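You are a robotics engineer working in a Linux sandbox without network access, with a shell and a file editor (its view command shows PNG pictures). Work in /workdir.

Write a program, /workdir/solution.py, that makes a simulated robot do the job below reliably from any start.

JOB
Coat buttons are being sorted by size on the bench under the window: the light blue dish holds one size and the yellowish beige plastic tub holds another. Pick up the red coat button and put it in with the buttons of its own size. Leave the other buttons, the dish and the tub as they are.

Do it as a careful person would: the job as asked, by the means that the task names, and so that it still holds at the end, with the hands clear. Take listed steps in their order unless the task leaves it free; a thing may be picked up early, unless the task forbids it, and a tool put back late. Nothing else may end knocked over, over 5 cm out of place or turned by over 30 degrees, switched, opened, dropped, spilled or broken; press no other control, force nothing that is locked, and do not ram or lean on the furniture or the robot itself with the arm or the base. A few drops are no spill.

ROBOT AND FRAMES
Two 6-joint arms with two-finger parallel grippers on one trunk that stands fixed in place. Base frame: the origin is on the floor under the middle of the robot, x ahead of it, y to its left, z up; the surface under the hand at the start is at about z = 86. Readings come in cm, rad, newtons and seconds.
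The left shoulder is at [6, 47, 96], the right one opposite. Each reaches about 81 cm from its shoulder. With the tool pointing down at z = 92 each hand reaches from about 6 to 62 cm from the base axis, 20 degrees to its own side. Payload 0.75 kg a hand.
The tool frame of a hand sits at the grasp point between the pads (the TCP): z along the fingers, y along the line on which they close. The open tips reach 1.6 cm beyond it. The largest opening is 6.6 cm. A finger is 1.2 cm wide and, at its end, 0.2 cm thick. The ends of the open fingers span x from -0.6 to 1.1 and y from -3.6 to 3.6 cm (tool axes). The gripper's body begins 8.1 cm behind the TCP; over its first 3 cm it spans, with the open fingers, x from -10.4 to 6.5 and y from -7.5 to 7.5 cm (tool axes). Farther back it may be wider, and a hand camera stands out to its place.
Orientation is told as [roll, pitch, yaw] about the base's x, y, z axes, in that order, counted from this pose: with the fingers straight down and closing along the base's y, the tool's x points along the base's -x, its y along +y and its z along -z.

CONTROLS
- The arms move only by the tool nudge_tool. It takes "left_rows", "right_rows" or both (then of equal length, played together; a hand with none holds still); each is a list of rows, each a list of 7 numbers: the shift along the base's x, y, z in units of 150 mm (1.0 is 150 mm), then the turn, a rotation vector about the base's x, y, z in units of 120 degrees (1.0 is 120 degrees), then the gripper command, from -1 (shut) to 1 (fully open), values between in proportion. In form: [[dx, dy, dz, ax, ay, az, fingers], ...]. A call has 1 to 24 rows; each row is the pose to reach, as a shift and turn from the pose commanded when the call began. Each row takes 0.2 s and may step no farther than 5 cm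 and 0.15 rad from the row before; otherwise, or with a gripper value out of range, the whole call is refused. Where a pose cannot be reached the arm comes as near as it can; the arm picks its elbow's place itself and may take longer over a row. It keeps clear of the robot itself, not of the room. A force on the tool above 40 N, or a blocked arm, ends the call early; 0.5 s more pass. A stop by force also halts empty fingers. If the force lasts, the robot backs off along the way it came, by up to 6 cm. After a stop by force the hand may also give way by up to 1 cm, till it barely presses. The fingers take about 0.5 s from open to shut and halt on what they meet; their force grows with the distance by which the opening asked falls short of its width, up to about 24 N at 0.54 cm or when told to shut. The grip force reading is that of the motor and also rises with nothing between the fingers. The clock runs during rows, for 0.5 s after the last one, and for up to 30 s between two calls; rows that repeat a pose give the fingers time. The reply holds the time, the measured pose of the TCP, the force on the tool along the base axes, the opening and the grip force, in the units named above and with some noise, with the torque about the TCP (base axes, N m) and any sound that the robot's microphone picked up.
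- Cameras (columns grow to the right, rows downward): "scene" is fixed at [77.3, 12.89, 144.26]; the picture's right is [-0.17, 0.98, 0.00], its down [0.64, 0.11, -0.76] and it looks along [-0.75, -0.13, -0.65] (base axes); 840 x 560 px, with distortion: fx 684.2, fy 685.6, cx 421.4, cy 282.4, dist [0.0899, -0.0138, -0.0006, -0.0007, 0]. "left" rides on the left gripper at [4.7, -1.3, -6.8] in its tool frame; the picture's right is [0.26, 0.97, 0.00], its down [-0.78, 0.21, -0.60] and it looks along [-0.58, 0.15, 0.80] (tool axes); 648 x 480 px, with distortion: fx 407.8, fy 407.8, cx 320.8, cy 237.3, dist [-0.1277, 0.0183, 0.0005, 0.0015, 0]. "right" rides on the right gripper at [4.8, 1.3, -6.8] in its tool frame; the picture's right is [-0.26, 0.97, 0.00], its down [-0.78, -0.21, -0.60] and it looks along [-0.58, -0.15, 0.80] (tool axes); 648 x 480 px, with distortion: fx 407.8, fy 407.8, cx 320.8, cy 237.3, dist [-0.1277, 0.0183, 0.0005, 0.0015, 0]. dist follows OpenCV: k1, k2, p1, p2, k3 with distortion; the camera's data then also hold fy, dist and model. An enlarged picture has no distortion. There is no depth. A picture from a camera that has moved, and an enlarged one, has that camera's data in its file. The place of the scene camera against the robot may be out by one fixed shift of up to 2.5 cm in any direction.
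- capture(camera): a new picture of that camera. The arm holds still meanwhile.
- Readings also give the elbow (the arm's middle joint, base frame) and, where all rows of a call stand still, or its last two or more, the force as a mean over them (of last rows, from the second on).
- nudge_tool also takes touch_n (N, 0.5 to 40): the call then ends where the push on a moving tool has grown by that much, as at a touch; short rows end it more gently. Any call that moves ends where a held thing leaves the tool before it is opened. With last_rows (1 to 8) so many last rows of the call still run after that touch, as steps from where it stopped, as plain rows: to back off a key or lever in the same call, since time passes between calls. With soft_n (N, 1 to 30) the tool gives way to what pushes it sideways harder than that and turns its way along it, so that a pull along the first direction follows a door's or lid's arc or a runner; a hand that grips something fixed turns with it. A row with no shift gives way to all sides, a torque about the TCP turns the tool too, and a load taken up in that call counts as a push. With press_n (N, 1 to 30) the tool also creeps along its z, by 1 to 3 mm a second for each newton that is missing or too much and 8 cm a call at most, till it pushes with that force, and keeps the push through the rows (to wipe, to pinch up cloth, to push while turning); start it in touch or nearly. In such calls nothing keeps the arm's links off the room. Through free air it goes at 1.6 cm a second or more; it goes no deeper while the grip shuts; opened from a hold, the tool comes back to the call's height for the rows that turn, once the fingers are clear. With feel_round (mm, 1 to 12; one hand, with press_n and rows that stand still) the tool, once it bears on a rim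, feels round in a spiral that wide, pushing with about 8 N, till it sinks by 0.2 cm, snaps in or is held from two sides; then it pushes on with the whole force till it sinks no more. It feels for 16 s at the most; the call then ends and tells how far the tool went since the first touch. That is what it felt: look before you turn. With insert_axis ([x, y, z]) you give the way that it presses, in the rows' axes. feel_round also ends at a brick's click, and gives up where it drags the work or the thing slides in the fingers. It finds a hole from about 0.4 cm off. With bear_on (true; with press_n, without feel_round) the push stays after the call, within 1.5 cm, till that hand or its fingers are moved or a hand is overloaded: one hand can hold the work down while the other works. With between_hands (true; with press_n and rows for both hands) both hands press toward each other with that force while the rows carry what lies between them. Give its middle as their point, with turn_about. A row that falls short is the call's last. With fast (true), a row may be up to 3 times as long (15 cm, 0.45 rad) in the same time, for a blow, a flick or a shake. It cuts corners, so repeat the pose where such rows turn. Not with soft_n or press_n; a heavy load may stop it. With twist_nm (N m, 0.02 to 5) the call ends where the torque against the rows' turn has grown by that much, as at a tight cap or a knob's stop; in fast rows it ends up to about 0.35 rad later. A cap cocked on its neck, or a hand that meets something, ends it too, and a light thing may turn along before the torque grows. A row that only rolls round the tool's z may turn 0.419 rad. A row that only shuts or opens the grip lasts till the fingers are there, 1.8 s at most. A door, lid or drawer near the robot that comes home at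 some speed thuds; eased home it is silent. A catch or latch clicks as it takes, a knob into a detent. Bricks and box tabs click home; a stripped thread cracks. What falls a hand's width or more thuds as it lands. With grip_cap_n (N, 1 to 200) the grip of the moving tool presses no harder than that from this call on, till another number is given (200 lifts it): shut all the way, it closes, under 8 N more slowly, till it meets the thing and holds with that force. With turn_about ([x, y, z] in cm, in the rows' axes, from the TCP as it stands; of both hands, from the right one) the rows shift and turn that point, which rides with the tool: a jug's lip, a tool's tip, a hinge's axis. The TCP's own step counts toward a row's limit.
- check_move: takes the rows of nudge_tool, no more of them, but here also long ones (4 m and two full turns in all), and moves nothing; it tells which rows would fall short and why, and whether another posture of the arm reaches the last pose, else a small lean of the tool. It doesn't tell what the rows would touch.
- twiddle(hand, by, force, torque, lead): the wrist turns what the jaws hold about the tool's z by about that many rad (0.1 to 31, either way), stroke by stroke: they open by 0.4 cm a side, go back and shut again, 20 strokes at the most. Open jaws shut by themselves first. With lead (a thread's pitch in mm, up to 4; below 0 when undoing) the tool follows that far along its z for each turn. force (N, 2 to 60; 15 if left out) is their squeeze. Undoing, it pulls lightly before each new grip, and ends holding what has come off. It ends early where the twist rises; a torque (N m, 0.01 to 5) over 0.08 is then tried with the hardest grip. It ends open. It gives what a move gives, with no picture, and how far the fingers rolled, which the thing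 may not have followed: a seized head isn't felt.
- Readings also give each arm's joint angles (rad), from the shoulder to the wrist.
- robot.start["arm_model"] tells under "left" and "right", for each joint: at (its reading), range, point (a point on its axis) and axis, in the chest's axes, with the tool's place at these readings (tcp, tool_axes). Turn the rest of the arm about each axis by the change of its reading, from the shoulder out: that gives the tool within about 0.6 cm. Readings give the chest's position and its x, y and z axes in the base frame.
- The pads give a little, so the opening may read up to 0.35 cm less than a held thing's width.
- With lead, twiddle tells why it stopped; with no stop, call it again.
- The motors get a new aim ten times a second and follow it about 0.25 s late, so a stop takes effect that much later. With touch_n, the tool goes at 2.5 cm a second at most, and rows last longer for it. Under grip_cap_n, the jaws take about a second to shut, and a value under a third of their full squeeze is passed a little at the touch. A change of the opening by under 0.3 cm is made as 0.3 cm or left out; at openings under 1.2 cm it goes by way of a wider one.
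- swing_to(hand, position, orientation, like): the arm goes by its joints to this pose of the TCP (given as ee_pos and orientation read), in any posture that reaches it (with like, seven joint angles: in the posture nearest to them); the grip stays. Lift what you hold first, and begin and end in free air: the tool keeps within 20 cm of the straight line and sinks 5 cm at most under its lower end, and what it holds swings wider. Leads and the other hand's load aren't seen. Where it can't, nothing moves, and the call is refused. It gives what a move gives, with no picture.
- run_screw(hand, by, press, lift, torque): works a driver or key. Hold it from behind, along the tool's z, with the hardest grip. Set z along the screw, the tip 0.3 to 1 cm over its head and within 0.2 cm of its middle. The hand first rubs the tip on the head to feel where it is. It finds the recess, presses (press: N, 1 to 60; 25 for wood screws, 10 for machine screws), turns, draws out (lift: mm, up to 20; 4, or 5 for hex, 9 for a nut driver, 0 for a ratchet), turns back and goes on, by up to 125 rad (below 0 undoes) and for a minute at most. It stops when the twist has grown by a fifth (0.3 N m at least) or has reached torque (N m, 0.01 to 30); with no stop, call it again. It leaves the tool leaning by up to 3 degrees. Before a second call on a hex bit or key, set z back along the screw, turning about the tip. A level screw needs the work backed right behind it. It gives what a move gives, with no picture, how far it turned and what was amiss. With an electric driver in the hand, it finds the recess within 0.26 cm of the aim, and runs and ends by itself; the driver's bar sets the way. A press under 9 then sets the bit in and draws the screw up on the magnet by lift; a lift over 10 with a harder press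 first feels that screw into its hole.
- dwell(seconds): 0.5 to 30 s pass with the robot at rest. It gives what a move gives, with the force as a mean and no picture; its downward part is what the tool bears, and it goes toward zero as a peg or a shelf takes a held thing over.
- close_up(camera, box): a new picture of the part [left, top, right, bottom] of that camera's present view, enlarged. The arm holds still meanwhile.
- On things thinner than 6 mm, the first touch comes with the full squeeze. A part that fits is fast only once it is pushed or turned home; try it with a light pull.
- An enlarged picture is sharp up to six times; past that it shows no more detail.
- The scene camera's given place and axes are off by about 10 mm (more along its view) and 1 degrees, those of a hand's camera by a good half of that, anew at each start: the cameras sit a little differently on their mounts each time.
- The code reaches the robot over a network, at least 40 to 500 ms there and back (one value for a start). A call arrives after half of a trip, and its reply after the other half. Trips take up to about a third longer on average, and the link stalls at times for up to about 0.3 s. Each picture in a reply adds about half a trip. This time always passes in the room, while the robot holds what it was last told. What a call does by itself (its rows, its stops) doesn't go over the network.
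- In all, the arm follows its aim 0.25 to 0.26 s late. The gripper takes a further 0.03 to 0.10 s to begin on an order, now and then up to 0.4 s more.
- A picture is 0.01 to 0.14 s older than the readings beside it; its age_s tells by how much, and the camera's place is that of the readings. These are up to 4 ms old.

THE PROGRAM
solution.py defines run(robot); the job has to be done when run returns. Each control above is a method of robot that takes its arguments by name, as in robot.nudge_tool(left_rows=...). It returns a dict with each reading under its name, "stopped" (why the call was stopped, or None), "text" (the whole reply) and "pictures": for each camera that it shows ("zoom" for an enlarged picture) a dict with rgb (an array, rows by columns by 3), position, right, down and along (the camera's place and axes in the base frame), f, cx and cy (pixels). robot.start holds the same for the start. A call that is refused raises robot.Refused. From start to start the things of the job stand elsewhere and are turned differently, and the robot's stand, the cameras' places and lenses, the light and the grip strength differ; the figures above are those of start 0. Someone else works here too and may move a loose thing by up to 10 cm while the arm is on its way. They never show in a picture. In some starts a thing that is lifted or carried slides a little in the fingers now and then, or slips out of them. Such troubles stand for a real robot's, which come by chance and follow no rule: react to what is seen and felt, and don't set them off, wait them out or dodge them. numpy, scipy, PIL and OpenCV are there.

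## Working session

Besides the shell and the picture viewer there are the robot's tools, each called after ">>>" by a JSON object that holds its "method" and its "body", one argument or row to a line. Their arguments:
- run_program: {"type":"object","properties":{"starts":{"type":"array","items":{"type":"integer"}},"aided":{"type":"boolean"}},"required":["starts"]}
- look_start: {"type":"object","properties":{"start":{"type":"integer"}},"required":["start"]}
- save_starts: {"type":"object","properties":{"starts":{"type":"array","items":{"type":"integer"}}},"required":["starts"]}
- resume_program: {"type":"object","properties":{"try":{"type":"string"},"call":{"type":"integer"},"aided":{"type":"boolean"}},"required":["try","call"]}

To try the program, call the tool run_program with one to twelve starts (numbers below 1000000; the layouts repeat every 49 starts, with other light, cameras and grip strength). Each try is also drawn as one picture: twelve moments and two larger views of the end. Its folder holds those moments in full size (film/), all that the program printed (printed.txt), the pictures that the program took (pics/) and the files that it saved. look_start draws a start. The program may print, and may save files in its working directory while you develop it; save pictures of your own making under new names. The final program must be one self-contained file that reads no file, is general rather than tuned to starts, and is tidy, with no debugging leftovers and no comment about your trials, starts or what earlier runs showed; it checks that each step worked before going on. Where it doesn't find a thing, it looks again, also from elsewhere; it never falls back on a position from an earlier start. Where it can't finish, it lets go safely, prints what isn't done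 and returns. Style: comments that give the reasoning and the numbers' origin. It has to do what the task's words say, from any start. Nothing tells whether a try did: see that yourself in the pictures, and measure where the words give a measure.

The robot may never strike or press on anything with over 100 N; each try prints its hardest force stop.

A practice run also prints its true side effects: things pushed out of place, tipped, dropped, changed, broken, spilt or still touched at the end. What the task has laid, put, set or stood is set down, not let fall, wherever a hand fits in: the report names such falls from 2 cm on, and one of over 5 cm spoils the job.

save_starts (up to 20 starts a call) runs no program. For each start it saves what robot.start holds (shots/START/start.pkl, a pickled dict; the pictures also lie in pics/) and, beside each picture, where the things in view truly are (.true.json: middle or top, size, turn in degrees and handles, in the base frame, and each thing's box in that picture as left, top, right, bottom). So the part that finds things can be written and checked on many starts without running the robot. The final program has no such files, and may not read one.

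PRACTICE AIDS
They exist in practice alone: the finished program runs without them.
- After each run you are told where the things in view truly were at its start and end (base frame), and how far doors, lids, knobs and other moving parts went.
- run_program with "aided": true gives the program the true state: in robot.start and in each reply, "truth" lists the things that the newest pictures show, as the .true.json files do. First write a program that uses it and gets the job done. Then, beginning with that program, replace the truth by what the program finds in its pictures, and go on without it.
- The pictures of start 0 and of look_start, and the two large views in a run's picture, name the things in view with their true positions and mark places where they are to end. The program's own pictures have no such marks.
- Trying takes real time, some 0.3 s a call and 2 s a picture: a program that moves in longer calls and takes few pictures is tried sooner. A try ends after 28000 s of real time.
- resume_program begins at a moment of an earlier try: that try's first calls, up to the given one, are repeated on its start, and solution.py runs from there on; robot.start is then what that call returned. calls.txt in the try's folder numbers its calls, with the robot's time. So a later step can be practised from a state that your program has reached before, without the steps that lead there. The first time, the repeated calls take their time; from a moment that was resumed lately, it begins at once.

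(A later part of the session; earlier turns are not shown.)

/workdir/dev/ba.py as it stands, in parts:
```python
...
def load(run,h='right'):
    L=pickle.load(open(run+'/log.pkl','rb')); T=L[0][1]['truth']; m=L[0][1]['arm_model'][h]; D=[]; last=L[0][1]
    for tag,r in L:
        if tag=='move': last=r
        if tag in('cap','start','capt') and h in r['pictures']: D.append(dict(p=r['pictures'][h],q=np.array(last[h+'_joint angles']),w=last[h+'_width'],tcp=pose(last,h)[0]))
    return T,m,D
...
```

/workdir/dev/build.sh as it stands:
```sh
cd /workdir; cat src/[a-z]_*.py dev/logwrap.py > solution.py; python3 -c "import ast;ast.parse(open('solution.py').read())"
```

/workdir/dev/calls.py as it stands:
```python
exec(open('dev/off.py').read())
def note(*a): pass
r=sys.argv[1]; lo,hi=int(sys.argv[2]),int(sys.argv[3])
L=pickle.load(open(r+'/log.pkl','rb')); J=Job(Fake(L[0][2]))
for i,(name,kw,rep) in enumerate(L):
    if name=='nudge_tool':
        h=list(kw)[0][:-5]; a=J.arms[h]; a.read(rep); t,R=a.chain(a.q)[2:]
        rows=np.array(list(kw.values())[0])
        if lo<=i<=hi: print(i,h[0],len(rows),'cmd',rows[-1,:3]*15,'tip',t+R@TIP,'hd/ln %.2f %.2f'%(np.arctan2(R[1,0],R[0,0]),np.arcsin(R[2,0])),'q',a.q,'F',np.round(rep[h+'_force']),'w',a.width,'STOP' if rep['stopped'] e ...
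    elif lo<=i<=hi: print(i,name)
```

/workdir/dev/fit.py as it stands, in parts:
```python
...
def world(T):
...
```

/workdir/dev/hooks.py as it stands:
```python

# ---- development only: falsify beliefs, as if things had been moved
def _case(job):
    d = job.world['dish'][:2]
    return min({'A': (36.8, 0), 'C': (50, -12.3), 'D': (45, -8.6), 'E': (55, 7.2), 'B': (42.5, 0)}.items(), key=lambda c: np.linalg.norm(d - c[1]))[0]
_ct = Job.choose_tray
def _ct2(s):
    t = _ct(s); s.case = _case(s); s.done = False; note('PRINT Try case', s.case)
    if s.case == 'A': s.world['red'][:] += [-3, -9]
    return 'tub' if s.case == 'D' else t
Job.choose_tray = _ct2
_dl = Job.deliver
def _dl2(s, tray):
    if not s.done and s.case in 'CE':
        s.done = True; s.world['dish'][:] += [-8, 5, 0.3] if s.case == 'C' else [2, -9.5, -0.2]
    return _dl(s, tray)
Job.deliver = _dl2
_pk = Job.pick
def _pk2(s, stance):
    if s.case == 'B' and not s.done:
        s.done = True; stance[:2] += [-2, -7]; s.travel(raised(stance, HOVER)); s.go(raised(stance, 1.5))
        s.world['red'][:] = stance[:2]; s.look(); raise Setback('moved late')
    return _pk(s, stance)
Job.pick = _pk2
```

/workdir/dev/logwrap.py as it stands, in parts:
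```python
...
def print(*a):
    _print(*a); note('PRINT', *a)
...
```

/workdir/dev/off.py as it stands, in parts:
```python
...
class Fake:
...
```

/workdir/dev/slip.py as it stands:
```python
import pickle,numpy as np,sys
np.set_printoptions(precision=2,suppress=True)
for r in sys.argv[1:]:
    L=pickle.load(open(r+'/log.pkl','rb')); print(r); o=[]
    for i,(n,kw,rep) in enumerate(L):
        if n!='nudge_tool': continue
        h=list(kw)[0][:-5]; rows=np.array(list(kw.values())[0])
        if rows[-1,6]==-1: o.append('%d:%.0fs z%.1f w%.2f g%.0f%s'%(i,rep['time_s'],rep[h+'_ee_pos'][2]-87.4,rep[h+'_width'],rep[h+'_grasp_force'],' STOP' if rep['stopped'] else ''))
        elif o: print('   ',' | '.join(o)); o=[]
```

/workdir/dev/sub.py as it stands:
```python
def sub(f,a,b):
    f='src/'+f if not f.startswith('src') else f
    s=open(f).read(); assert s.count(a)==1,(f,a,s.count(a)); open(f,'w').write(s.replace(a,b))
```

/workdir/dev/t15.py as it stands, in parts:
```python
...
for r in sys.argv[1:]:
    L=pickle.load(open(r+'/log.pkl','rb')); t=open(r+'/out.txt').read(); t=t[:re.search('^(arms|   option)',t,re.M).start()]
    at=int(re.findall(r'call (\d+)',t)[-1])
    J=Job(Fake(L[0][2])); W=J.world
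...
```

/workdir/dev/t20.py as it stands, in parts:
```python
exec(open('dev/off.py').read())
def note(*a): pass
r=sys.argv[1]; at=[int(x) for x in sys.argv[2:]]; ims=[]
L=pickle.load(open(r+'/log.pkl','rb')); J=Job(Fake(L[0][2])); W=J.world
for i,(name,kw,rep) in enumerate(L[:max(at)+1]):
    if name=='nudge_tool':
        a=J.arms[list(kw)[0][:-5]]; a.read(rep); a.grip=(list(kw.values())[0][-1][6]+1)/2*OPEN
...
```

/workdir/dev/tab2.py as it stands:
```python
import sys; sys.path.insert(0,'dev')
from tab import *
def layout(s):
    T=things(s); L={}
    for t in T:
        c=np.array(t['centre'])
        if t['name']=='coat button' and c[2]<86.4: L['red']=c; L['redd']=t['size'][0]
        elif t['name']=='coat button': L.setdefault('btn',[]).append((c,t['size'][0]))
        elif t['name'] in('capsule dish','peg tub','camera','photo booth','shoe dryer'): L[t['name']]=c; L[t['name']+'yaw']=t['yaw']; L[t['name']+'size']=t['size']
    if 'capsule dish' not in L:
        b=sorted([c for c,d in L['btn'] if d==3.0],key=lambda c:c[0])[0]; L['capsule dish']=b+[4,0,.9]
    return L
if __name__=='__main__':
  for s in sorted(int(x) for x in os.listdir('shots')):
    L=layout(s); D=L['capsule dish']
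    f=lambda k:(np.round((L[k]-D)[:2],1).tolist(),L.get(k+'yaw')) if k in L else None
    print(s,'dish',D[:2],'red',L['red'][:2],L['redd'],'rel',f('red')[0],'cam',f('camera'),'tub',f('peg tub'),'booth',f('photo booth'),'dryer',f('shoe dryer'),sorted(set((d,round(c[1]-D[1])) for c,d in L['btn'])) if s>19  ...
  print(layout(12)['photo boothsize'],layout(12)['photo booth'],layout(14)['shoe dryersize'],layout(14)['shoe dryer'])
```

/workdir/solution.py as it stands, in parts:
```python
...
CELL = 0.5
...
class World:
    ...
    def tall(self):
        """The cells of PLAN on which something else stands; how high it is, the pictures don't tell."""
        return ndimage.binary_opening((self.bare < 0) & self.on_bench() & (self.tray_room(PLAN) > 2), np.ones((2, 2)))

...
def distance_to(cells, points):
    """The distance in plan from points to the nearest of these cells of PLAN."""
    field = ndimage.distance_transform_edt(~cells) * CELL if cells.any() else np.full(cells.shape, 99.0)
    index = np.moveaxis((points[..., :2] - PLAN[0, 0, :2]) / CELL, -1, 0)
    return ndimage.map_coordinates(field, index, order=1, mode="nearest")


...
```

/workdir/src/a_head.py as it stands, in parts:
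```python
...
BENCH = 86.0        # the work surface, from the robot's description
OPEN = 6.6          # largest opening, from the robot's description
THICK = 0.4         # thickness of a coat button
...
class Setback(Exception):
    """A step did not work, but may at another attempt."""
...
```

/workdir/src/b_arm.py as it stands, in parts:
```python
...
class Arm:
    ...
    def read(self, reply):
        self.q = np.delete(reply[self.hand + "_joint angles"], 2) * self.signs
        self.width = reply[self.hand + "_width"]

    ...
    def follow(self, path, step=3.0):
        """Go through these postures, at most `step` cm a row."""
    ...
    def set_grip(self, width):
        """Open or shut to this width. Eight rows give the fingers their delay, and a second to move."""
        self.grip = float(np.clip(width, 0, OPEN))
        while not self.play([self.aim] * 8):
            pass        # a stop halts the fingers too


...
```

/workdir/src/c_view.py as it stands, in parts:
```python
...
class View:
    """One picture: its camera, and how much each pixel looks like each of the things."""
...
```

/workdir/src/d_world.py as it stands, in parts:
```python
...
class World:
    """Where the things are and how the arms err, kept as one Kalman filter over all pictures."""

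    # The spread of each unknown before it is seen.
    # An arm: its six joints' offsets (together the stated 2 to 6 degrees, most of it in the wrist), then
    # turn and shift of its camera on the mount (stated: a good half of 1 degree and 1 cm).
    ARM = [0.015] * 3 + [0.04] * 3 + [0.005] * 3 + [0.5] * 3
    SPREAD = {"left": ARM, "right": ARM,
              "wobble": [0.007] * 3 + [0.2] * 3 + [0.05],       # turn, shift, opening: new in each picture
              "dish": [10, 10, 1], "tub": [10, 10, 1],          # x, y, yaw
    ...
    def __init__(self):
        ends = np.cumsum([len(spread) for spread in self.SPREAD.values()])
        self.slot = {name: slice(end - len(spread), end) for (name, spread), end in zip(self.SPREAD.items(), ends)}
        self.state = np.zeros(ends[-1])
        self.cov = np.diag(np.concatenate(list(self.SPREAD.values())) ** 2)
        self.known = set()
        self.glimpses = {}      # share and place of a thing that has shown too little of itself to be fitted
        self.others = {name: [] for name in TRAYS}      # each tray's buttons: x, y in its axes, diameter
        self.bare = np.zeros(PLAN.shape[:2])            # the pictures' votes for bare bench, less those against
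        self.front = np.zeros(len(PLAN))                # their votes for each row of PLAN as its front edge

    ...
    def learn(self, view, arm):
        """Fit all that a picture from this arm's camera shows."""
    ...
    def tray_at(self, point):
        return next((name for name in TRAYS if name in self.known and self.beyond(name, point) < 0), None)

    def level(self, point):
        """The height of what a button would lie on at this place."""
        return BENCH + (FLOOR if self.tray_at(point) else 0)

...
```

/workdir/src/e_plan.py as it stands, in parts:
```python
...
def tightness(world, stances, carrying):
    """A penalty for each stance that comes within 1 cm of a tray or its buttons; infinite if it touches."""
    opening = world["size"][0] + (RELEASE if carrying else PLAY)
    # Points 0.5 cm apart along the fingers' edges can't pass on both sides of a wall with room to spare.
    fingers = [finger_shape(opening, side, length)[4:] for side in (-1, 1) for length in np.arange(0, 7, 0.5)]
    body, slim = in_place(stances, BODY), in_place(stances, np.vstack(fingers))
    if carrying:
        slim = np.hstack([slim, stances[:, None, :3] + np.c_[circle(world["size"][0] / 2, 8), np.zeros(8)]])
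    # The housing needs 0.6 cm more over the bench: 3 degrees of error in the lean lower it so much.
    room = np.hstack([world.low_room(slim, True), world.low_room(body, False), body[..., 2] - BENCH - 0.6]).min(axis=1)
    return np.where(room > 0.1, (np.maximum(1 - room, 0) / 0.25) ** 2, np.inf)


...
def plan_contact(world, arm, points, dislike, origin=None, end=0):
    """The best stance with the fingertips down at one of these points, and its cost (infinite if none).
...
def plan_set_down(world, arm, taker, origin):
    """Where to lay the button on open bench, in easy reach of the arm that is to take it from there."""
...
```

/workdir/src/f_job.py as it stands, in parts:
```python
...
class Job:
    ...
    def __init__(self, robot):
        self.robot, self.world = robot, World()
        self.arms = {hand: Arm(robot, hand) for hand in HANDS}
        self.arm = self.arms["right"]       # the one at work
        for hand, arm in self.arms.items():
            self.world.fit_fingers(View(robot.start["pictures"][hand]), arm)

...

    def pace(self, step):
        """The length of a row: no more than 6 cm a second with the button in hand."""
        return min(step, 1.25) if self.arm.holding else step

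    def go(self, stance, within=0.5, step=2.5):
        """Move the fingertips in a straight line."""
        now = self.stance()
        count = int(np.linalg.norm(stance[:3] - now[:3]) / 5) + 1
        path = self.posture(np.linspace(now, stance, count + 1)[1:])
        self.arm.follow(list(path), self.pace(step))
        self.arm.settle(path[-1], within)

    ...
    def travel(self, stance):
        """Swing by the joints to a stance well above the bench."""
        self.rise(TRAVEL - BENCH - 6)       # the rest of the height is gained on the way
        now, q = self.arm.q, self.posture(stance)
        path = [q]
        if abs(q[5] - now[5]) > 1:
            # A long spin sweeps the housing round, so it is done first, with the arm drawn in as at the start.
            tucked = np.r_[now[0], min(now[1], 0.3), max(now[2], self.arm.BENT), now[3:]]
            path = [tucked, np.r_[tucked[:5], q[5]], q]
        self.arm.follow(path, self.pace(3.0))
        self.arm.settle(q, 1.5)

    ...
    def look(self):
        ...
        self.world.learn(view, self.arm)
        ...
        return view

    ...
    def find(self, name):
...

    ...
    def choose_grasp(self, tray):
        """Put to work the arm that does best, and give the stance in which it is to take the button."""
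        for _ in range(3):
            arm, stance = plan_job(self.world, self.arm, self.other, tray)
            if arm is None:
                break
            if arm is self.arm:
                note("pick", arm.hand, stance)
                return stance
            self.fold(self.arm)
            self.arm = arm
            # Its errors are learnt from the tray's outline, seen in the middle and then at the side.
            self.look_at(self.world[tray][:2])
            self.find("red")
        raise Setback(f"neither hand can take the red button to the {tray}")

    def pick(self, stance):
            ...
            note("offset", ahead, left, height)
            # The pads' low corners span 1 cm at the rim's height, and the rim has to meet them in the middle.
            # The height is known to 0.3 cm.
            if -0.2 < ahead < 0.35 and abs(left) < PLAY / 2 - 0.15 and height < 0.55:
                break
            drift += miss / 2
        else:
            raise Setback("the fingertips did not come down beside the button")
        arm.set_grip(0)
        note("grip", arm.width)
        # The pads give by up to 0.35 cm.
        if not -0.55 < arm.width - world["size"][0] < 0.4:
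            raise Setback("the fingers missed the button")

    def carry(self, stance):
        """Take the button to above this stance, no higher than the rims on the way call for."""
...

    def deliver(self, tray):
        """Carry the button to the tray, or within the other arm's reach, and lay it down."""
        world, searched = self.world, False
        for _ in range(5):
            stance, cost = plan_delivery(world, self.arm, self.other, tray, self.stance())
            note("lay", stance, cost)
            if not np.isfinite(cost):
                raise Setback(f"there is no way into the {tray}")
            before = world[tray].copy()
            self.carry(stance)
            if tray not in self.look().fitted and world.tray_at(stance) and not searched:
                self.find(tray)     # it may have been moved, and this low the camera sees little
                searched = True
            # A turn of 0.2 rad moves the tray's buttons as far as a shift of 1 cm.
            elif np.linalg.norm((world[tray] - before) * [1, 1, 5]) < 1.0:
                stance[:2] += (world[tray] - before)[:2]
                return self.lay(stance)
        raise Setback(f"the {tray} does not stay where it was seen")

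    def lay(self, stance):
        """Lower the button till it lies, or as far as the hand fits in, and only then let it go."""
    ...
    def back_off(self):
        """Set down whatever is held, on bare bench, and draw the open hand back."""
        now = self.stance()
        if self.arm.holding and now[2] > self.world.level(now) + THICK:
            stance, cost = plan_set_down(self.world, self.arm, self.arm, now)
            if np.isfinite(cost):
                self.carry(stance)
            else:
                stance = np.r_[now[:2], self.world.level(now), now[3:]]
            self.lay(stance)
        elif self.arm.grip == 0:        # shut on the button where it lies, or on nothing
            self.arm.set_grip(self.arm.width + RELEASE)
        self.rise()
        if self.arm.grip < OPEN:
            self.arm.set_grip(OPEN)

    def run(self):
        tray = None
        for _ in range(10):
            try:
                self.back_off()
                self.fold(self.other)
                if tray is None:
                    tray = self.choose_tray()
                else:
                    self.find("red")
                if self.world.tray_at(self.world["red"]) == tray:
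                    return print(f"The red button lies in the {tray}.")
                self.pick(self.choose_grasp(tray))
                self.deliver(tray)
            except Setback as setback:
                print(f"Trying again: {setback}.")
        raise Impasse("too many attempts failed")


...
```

```bash
cd /workdir; sed -n '/^lay/,$p' runs/020_start70/out.txt | grep -v "^touch\|option\|total\|anew tub" | cut -c1-120 | head -24; echo; sed -n '/^lay/,$p' runs/020_start67/out.txt | grep -v "^touch\|option\|total\|anew tub" | cut -c1-130 | head -12; python3 dev/slip.py runs/020_start67 runs/019_start49 runs/015_start4 2>&1 | tail -12 | cut -c1-200
```

```text
lay [57.16 -1.55 86.4  -0.56  0.63] 7.45
   call 51
      anew dish [55.5  8.   0. ] 0.048705377
   fits left fin+160/0.84/0 dis- tub-
look ['fingers'] [56.72 -1.56 90.44 -0.56  0.63] [38.71 12.85] [2.81]
   call 55
      anew dish [55.  8.  0.] 0.14219536
   fits left fin-160/0.60/0 dis- tub+140/1.00/3
look ['tub'] [ 51.26   6.41 111.16  -0.44   0.74] [38.6  12.79] [2.82]
   call 58
      anew dish [53.    6.   -1.57] 0.042170353
   fits left fin-160/0.65/0 dis- tub+111/1.00/1
look ['tub'] [ 50.79   6.68 111.01  -0.46   0.66] [38.56 12.77] [2.82]
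   call 60
      anew dish [ 52.  -32.5   0. ] 3.4423308e-16
   fits left fin-160/0.74/0 dis- tub+63/1.00/0
look ['tub'] [ 51.73  12.54 110.4   -0.28   0.65] [38.55 12.76] [2.82]
   call 62
      anew dish [57.5  10.5  -1.57] 0.08378473
   fits left fin-160/0.71/0 dis- tub+53/1.00/1
look ['tub'] [ 42.38  -4.32 111.33  -0.67   0.77] [38.54 12.74] [2.82]
   call 64
      anew dish [55.   7.5  0. ] 0.22466435
   fits left fin+160/0.82/0 dis- tub+130/0.99/0

lay [40.25 -5.59 86.4   0.58  0.31] 0.
   call 52
      anew dish [ 40.   -13.5    0.61] 0.1573132
   fits right fin+102/0.87/0 dis- tub-
look ['fingers'] [39.49 -5.98 90.12  0.58  0.32] [31.91 -7.57] [2.78]
STOP [ 0.88  0.28  1.05 -0.23  1.32 -2.84] stopped in row 8 (right hand): the held thing left the tool; the commanded pose is now 
PRINT Trying again: the button has slipped from between the fingers.
   call 57
      anew dish [ 48.5 -10.5   0. ] 0.32926267
      anew red None 0
   fits right fin+155/0.77/0 dis- tub- red-
look ['fingers'] [ 34.48 -10.26 110.92   0.68   0.49] [31.91 -7.58] [2.78]
runs/020_start67
    48:89s z0.5 w2.82 g6 | 49:92s z2.0 w2.82 g7 | 50:94s z4.7 w2.82 g6 | 51:96s z4.8 w2.82 g6 | 53:102s z19.3 w2.82 g6 | 54:105s z25.9 w0.00 g19 STOP
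runs/019_start49
    49:100s z0.4 w2.73 g8 | 50:102s z1.2 w2.73 g8 | 51:104s z4.2 w2.73 g8 | 52:105s z5.0 w2.73 g8 | 53:106s z4.5 w2.73 g8 | 54:110s z4.8 w0.00 g22 STOP
runs/015_start4
    42:75s z0.0 w2.73 g9 | 43:78s z0.7 w2.73 g8 | 44:79s z4.4 w2.73 g9 | 45:81s z4.5 w2.73 g8 | 46:82s z4.1 w2.73 g8 | 47:86s z4.1 w2.70 g8 | 48:87s z3.6 w2.70 g8 | 50:90s z0.9 w0.96 g0 STOP
```

```bash
cd /workdir && python3 - <<'E'
exec(open('dev/sub.py').read())
sub('f_job.py','''        self.arm.follow(path, self.pace(3.0))
''','''        self.arm.follow(path)
''')
sub('f_job.py','''    def pace(self, step):
        """The length of a row: no more than 6 cm a second with the button in hand."""
        return min(step, 1.25) if self.arm.holding else step

    def go(self, stance, within=0.5, step=2.5):
        """Move the fingertips in a straight line."""
''','''    def go(self, stance, within=0.5, step=2.5):
        """Move the fingertips in a straight line, slowly if they hold the button."""
''')
sub('f_job.py','''self.pace(step))
        self.arm.settle''','''min(step, 1.25) if self.arm.holding else step)
        self.arm.settle''')
sub('f_job.py','''        world, searched = self.world, False
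        for _ in range(5):''','''        world = self.world
        for _ in range(3):''')
sub('f_job.py','''            if tray not in self.look().fitted and world.tray_at(stance) and not searched:
                self.find(tray)     # it may have been moved, and this low the camera sees little
                searched = True
            # A turn of 0.2 rad moves the tray's buttons as far as a shift of 1 cm.
            elif np''','''            if tray not in self.look().fitted and world.tray_at(stance):
                raise Setback(f"the {tray} is no longer where it was")
            # A turn of 0.2 rad moves the tray's buttons as far as a shift of 1 cm.
            if np''')
sub('f_job.py','''        """Set down whatever is held, on bare bench, and draw the open hand back."""
        now = self.stance()
        if self.arm.holding and now[2] > self.world.level(now) + THICK:
            stance, cost = plan_set_down(self.world, self.arm, self.arm, now)
            if np.isfinite(cost):
                self.carry(stance)
            else:
                stance = np.r_[now[:2], self.world.level(now), now[3:]]
            self.lay(stance)
''','''        """Put the button back where it was taken from, if it is held, and draw the open hand back.

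        Looking round is left to an empty hand: from that height, a button that slipped could be lost.
        """
        now = self.stance()
        if self.arm.holding and now[2] > self.world.level(now) + THICK:
            self.carry(self.taken)
            self.lay(self.taken)
''')
sub('f_job.py','''        arm.set_grip(0)
''','''        self.taken = stance
        arm.set_grip(0)
''')
sub('f_job.py','''        self.arm = self.arms["right"]       # the one at work
''','''        self.arm = self.arms["right"]       # the one at work
        self.taken = None                   # the stance in which it took the button
''')
sub('f_job.py','''                else:
                    self.find("red")
''','''                elif tray not in self.find("red").fitted:
                    self.find(tray)
''')
sub('f_job.py','''                print(f"Trying again: {setback}.")
''','''                print(f"Trying again: {setback}.")
                self.world.leeway += 0.25       # so that a tight plan that has failed is not simply repeated
''')
sub('d_world.py','''        self.known = set()
''','''        self.known = set()
        self.leeway = 1.0       # the room that a plan likes to leave between the hand and a tray
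''')
sub('e_plan.py','''"""A penalty for each stance that comes within 1 cm of a tray or its buttons; infinite if it touches."""''','''"""A penalty for each stance that comes too near a tray or its buttons; infinite if it touches."""''')
sub('e_plan.py','''np.maximum(1 - room, 0) / 0.25''','''np.maximum(world.leeway - room, 0) / 0.25''')
E
cat > dev/t21.py <<'E'
# can the button be taken if it lies next to the dish?
exec(open('dev/off.py').read())
def note(*a): pass
for r in sys.argv[1:]:
    L=pickle.load(open(r+'/log.pkl','rb')); t=open(r+'/out.txt').read(); t=t[:re.search('^(arms|   option)',t,re.M).start()]
    at=int(re.findall(r'call (\d+)',t)[-1])
    J=Job(Fake(L[0][2])); W=J.world
    for i,(name,kw,rep) in enumerate(L[:at+1]):
        if name=='nudge_tool':
            a=J.arms[list(kw)[0][:-5]]; a.read(rep); a.grip=(list(kw.values())[0][-1][6]+1)/2*OPEN
        if name=='capture':
            h=kw['camera']; v=View(rep['pictures'][h]); W.learn(v,J.arms[h])
    out=[]
    for d in [(-9.1,-3),(-9.1,3),(-8.4,6.4),(-5,7.1),(0,7.1),(4,7.1),(-4,8.5),(0,10),(0,-7.1),(9.1,0)]:
        p=np.array([[*(W['dish'][:2]+d),BENCH]])
        out.append('/'.join('%.0f'%min(plan_contact(W,a,p,np.zeros(1))[1],999) for a in J.arms.values()).replace('999','-'))
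    print(r[5:],np.round(W['dish'][:2]),'  '.join(out))
E
python3 dev/t21.py runs/018_* runs/017_*
```

```text
018_start0 [37.  1.] 10/8  10/11  2/14  23/-  27/29  50/49  25/44  26/29  21/12  93/22
018_start1 [41.  2.] 8/7  10/11  0/16  54/-  16/27  15/-  16/15  15/11  22/13  61/27
018_start18 [ 48. -10.] 26/4  17/8  1/12  48/-  26/22  56/37  20/41  26/24  -/11  -/-
018_start2 [36. -9.] 15/8  13/9  2/13  23/20  28/26  52/49  18/42  21/21  -/12  106/24
018_start21 [54.  9.] 5/13  6/28  1/-  56/-  24/-  47/-  20/-  14/-  19/25  -/-
018_start29 [61. -3.] 24/4  12/11  1/-  60/-  -/-  -/-  21/-  24/-  -/15  -/-
018_start3 [46. -7.] 19/6  11/7  1/12  20/18  25/24  48/45  18/43  22/20  -/11  -/29
018_start31 [60.  0.] 13/7  7/15  1/-  62/-  24/-  52/-  22/-  15/-  -/17  -/-
017_start102 [68. -4.] -/7  -/18  6/-  -/-  -/-  -/-  22/-  -/-  -/24  -/-
017_start68 [66. -2.] -/7  15/16  3/-  71/-  -/-  -/-  19/-  26/-  -/21  -/-
017_start76 [62. -4.] -/4  12/9  1/-  67/-  -/-  -/-  18/-  16/-  -/14  -/-
```

```bash
cd /workdir && python3 - <<'E'
exec(open('dev/sub.py').read())
sub('e_plan.py','''    return np.where(room > 0.1, (np''','''    free = (room > 0.1) & (distance_to(world.tall(), body).min(axis=1) > CELL)
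    return np.where(free, (np''')
sub('e_plan.py','''"""A penalty for each stance that comes too near a tray or its buttons; infinite if it touches."""''','''"""A penalty for each stance that comes too near a tray or its buttons; infinite if it touches anything."""''')
E
bash dev/build.sh; cat dev/hooks.py >> solution.py; python3 dev/t21.py runs/018_start0 runs/018_start3 runs/018_start31
```

```text
018_start0 [37.  1.] 10/8  10/11  2/14  23/-  27/29  50/49  25/44  26/29  21/12  93/22
018_start3 [46. -7.] 19/6  11/7  1/12  20/18  25/24  48/45  18/43  22/20  -/11  -/29
018_start31 [60.  0.] 13/7  7/15  1/-  64/-  24/-  52/-  22/-  15/-  -/17  -/-
```

>>> {"method": "run_program", "body": {
  "starts": [116,70]
}}

```text
start 116: the program ran to its end; ended at 193 s after 111 calls; force stops 0; side effects: none; picture: runs/021_start116/film.png
truly, at the start (base frame, cm): coat button middle [33.7, -8.8, 86.2], turned 143.0 degrees; capsule dish top [50.0, -12.3, 86.3], turned 0.0 degrees; camera shutter button middle [51.0, 5.7, 103.6], slid to -0.0 (shut 0.0, open 0.2); coat button middle [46.0, -36.3, 86.6], turned 0.0 degrees; coat button middle [46.0, -12.3, 86.6], turned 0.0 degrees; peg tub middle [50.0, -36.3, 88.5], turned 0.0 degrees; camera middle [55.0, 4.7, 94.6], turned -180.0 degrees; capsule dish middle [50.0, -12.3, 87.5], turned 0.0 degrees; camera lens cap middle [55.3, 12.1, 99.2], turned to 0.0 degrees (shut 0.0, open 110.0); camera power switch middle [58.5, 5.7, 103.9], turned to -7.0 degrees (shut -7.0, open 7.0); coat button middle [54.0, -36.3, 86.6], turned 0.0 degrees; coat button middle [54.0, -12.3, 86.6], turned 0.0 degrees; shoe dryer air dial middle [31.0, -51.5, 89.7], turned to 0.0 degrees (shut 0.0, open 90.0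); shoe dryer lid middle [47.9, -60.0, 102.8], turned to -0.0 degrees (shut 0.0, open 80.0); shoe dryer middle [48.0, -60.0, 89.5], turned -90.0 degrees
truly, at the end (base frame, cm): coat button middle [49.8, -12.3, 86.6], turned 138.0 degrees; capsule dish top [49.8, -12.1, 86.3], turned 0.0 degrees; camera shutter button middle [51.0, 5.7, 103.6], slid to -0.0 (shut 0.0, open 0.2); camera power switch middle [58.5, 5.7, 103.9], turned to -7.0 degrees (shut -7.0, open 7.0); capsule dish middle [49.8, -12.1, 87.5], turned 0.0 degrees; camera middle [55.0, 4.7, 94.6], turned -180.0 degrees; coat button middle [45.8, -12.1, 86.6], turned 0.0 degrees; coat button middle [53.8, -12.1, 86.6], turned 0.0 degrees; camera lens cap middle [55.3, 12.1, 99.2], turned to 0.0 degrees (shut 0.0, open 110.0); peg tub middle [50.0, -36.3, 88.5], turned 0.0 degrees; coat button middle [46.0, -36.3, 86.6], turned 0.0 degrees; coat button middle [54.0, -36.3, 86.6], turned 0.0 degrees
truly, parts that move: camera shutter button slides from 0 (shut) to 2 (open) mm: -0 at the start, -0 to -0 on the way, -0 at the end; camera lens cap turns from 0 (shut) to 110 (open) degrees: 0 at the start, 0 to 0 on the way, 0 at the end; camera power switch turns from -7 (shut) to 7 (open) degrees: -7 at the start, -7 to -7 on the way, -7 at the end; shoe dryer air dial turns from 0 (shut) to 90 (open) degrees: 0 at the start, 0 to 0 on the way, 0 at the end; shoe dryer lid turns from 0 (shut) to 80 (open) degrees: -0 at the start, -0 to -0 on the way, -0 at the end
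The red button is 3.0 cm across; 3.0 cm in the dish, 2.1 cm in the tub
Trying again: the dish is no longer where it was.
The red button lies in the dish.

start 70: the program ran to its end; ended at 184 s after 106 calls; force stops 0; side effects: none; picture: runs/021_start70/film.png
truly, at the start (base frame, cm): coat button middle [38.6, 12.1, 86.2], turned 169.0 degrees; capsule dish top [55.0, 7.2, 86.3], turned 0.0 degrees; camera shutter button middle [56.0, 25.2, 103.6], slid to -0.0 (shut 0.0, open 0.2); coat button middle [51.0, -16.8, 86.6], turned 0.0 degrees; camera middle [60.0, 24.2, 94.6], turned 180.0 degrees; coat button middle [51.0, 7.2, 86.6], turned 0.0 degrees; camera power switch middle [63.5, 25.2, 103.9], turned to -7.0 degrees (shut -7.0, open 7.0); peg tub middle [55.0, -16.8, 88.5], turned 0.0 degrees; camera lens cap middle [60.3, 31.6, 99.2], turned to 0.0 degrees (shut 0.0, open 110.0); capsule dish middle [55.0, 7.2, 87.5], turned 0.0 degrees; coat button middle [59.0, -16.8, 86.6], turned 0.0 degrees; coat button middle [59.0, 7.2, 86.6], turned 0.0 degrees
truly, at the end (base frame, cm): coat button middle [54.4, 9.6, 86.6], turned -178.0 degrees; capsule dish top [54.3, 9.1, 86.3], turned -8.0 degrees; camera shutter button middle [56.0, 25.2, 103.6], slid to -0.0 (shut 0.0, open 0.2); camera power switch middle [63.5, 25.2, 103.9], turned to -7.0 degrees (shut -7.0, open 7.0); camera middle [60.0, 24.2, 94.6], turned 180.0 degrees; camera lens cap middle [60.3, 31.6, 99.2], turned to 0.0 degrees (shut 0.0, open 110.0); capsule dish middle [54.3, 9.1, 87.5], turned -8.0 degrees; coat button middle [50.4, 9.3, 86.6], turned -8.0 degrees; coat button middle [58.3, 8.4, 86.6], turned -8.0 degrees; peg tub middle [55.0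, -16.8, 88.5], turned 0.0 degrees; coat button middle [51.0, -16.8, 86.6], turned 0.0 degrees; coat button middle [59.0, -16.8, 86.6], turned 0.0 degrees
truly, parts that move: camera shutter button slides from 0 (shut) to 2 (open) mm: -0 at the start, -0 to -0 on the way, -0 at the end; camera power switch turns from -7 (shut) to 7 (open) degrees: -7 at the start, -7 to -7 on the way, -7 at the end; camera lens cap turns from 0 (shut) to 110 (open) degrees: 0 at the start, 0 to 0 on the way, 0 at the end; shoe dryer lid turns from 0 (shut) to 80 (open) degrees: -0 at the start, -0 to -0 on the way, -0 at the end
The red button is 2.9 cm across; 2.9 cm in the dish, 2.1 cm in the tub
Trying again: the dish is no longer where it was.
The red button lies in the dish.
```

```bash
cd /workdir && grep -n "^lay\|^look\|PRINT\|call" runs/021_start70/out.txt | sed -n '/lay/,$p' | head -8 | cut -c1-130; python3 dev/calls.py runs/021_start70 43 60 | cut -c1-140
```

```text
69:lay [57.12 -1.62 86.4  -0.56  0.63] 7.43
70:   call 47
74:look ['fingers'] [56.64 -1.67 90.57 -0.56  0.64] [38.69 12.79] [2.82]
75:PRINT Trying again: the dish is no longer where it was.
82:   call 65
86:look ['fingers', 'red'] [ 40.46  15.65 111.54  -0.5    0.51] [38.64 13.  ] [2.82]
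87:   call 67
90:look ['dish', 'fingers', 'red', 'tub'] [ 52.1    6.54 111.27  -0.45   0.74] [38.72 12.78] [2.81]
43 l 6 cmd [ 0.37 -0.45  3.78] tip [39.   11.92 87.42] hd/ln -0.53 0.35 q [-0.88  0.33  1.75  0.22  0.75  2.65] F [  8. -10.  -5.] w 2.74 
44 l 4 cmd [-0.52  0.16  2.91] tip [38.49 12.2  90.03] hd/ln -0.53 0.35 q [-0.89  0.28  1.74  0.22  0.83  2.65] F [ 2.  0. -9.] w 2.74 
45 l 20 cmd [ 16.91 -13.43  -1.33] tip [55.69 -1.88 90.21] hd/ln -0.58 0.64 q [-0.84  0.93  0.7   0.24  0.92  2.79] F [-20.  23.  -2.] w 2.7
46 l 2 cmd [ 0.61 -0.44 -0.04] tip [56.3  -2.3  90.16] hd/ln -0.58 0.65 q [-0.83  0.96  0.63  0.24  0.93  2.79] F [-21.  24.  -3.] w 2.74 
47 capture
48 l 20 cmd [-16.45  13.34   0.76] tip [39.9  11.35 89.82] hd/ln -0.54 0.36 q [-0.88  0.32  1.68  0.22  0.83  2.67] F [ 10. -13.  -3.] w 2.7
49 l 3 cmd [-1.81  1.54 -0.11] tip [38.   12.88 89.86] hd/ln -0.55 0.33 q [-0.89  0.27  1.76  0.21  0.84  2.67] F [ 11. -13.  -4.] w 2.74 
50 l 8 cmd [ 0.57 -0.33 -4.76] tip [38.35 12.47 86.81] hd/ln -0.53 0.33 q [-0.88  0.33  1.77  0.21  0.76  2.64] F [-2.  1.  5.] w 2.74 
51 l 3 cmd [ 0.32 -0.15 -0.31] tip [38.55 12.43 86.23] hd/ln -0.54 0.32 q [-0.88  0.34  1.77  0.21  0.74  2.66] F [-6.  6.  2.] w 2.74 
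52 l 3 cmd [ 0.11 -0.09  0.24] tip [38.61 12.4  86.34] hd/ln -0.54 0.33 q [-0.88  0.34  1.77  0.22  0.75  2.66] F [-8. 10.  1.] w 2.74 
53 l 3 cmd [-0.02  0.03 -0.2 ] tip [38.67 12.38 86.31] hd/ln -0.54 0.33 q [-0.88  0.34  1.77  0.22  0.75  2.66] F [-4.  7.  3.] w 2.74 
54 l 3 cmd [-0.02  0.03 -0.2 ] tip [38.71 12.35 86.2 ] hd/ln -0.54 0.33 q [-0.88  0.35  1.77  0.22  0.74  2.66] F [-3.  3.  5.] w 2.74 
55 l 3 cmd [-0.02  0.03 -0.2 ] tip [38.74 12.48 85.92] hd/ln -0.55 0.32 q [-0.88  0.35  1.77  0.23  0.75  2.66] F [-7.  9.  2.] w 2.74 
56 l 3 cmd [-0.02  0.03 -0.2 ] tip [38.74 12.48 85.92] hd/ln -0.55 0.32 q [-0.88  0.35  1.77  0.23  0.75  2.66] F [-2.  2.  7.] w 2.74 
57 l 3 cmd [-0.02  0.03 -0.2 ] tip [38.74 12.5  85.9 ] hd/ln -0.55 0.32 q [-0.88  0.35  1.76  0.23  0.75  2.66] F [-8. 10.  6.] w 2.74 
58 l 3 cmd [-0.03  0.03 -0.2 ] tip [38.74 12.5  85.9 ] hd/ln -0.55 0.32 q [-0.88  0.35  1.76  0.23  0.75  2.65] F [-5.  7. 10.] w 2.74 
59 l 8 cmd [0. 0. 0.] tip [38.59 12.24 85.87] hd/ln -0.55 0.32 q [-0.89  0.36  1.76  0.23  0.75  2.65] F [-8.  7.  9.] w 3.61 
60 l 6 cmd [ 0.37 -0.44  3.66] tip [38.85 12.27 87.04] hd/ln -0.55 0.34 q [-0.88  0.33  1.76  0.23  0.75  2.66] F [ 4. -6. -7.] w 3.62 
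```

```bash
cd /workdir; ls; ls dev src runs; wc -l src/*.py; cat dev/build.sh; cat dev/logwrap.py; cat dev/hooks.py
```

```text
dev
pics
runs
shots
solution.py
src
start0
dev:
ba.py
build.sh
calls.py
clear.py
exp1.py
exp2.py
exp3.py
exp4.py
fing.py
fing2.py
fit.py
force.py
hooks.py
kin.py
lib.py
logwrap.py
m1.png
m2.png
mont.py
off.py
rep.py
slip.py
sub.py
t1.py
t10.py
t11.py
t12.py
t13.py
t14.py
t15.py
t16.py
t17.py
t18.py
t19.py
t2.py
t20.py
t21.py
t3.py
t4.py
t5.py
t6.py
t7.py
t8.py
t9.py
tab.py
tab2.py
tp.py

runs:
003_start7
004_start14
005_start4
007_start12
008_start25
008_start3
008_start33
008_start36
008_start5
008_start6
008_start64
009_start6
010_start25
011_start64
012_start36
013_start11
013_start12
013_start4
013_start5
014_start4
015_start4
016_start53
017_start102
017_start68
017_start76
018_start0
018_start1
018_start18
018_start2
018_start21
018_start29
018_start3
018_start31
019_start49
019_start50
019_start52
019_start67
019_start70
020_start67
020_start70
021_start116
021_start70

src:
a_head.py
b_arm.py
c_view.py
d_world.py
e_plan.py
f_job.py
   97 src/a_head.py
  181 src/b_arm.py
  193 src/c_view.py
  237 src/d_world.py
  154 src/e_plan.py
  274 src/f_job.py
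 1136 total
cd /workdir; cat src/[a-z]_*.py dev/logwrap.py > solution.py; python3 -c "import ast;ast.parse(open('solution.py').read())"


# ---- development only: log every call
_run = run
_out = []
def note(*a):
    _out.append(' '.join(np.array2string(np.asarray(x, float), precision=2, suppress_small=True, max_line_width=200) if isinstance(x, (np.ndarray, float)) or (isinstance(x, list) and x and isinstance(x[0], float)) else str(x) for x in a))
_fit = World.fit
def _f(s, v, a, n, *k):
    s.report = None; ok = _fit(s, v, a, n, *k)
    _fits.append(f"{n[:3]}{'+' if ok else '-'}" + ('%d/%.2f/%.0f' % s.report[1:] if s.report else '')); return ok
_fits = []; World.fit = _f
_learn = World.learn
def _l(s, v, a):
    _fits.clear(); _learn(s, v, a); note('   fits', a.hand, ' '.join(_fits))
World.learn = _l
_print = print
def print(*a):
    _print(*a); note('PRINT', *a)
def run(robot):
    import pickle
    log = [('start', {}, robot.start)]
    class Wrap:
        start = robot.start; Refused = robot.Refused
        def __getattr__(s, name):
            def call(**kw):
                r = getattr(robot, name)(**kw); log.append((name, kw, r))
                if name == 'capture': note('   call', len(log) - 1)
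                return r
            return call
    try: _run(Wrap())
    finally:
        pickle.dump(log, open('log.pkl', 'wb')); open('out.txt', 'w').write('\n'.join(_out) + '\n')

# ---- development only: falsify beliefs, as if things had been moved
def _case(job):
    d = job.world['dish'][:2]
    return min({'A': (36.8, 0), 'C': (50, -12.3), 'D': (45, -8.6), 'E': (55, 7.2), 'B': (42.5, 0)}.items(), key=lambda c: np.linalg.norm(d - c[1]))[0]
_ct = Job.choose_tray
def _ct2(s):
    t = _ct(s); s.case = _case(s); s.done = False; note('PRINT Try case', s.case)
    if s.case == 'A': s.world['red'][:] += [-3, -9]
    return 'tub' if s.case == 'D' else t
Job.choose_tray = _ct2
_dl = Job.deliver
def _dl2(s, tray):
    if not s.done and s.case in 'CE':
        s.done = True; s.world['dish'][:] += [-8, 5, 0.3] if s.case == 'C' else [2, -9.5, -0.2]
    return _dl(s, tray)
Job.deliver = _dl2
_pk = Job.pick
def _pk2(s, stance):
    if s.case == 'B' and not s.done:
        s.done = True; stance[:2] += [-2, -7]; s.travel(raised(stance, HOVER)); s.go(raised(stance, 1.5))
        s.world['red'][:] = stance[:2]; s.look(); raise Setback('moved late')
    return _pk(s, stance)
Job.pick = _pk2
```

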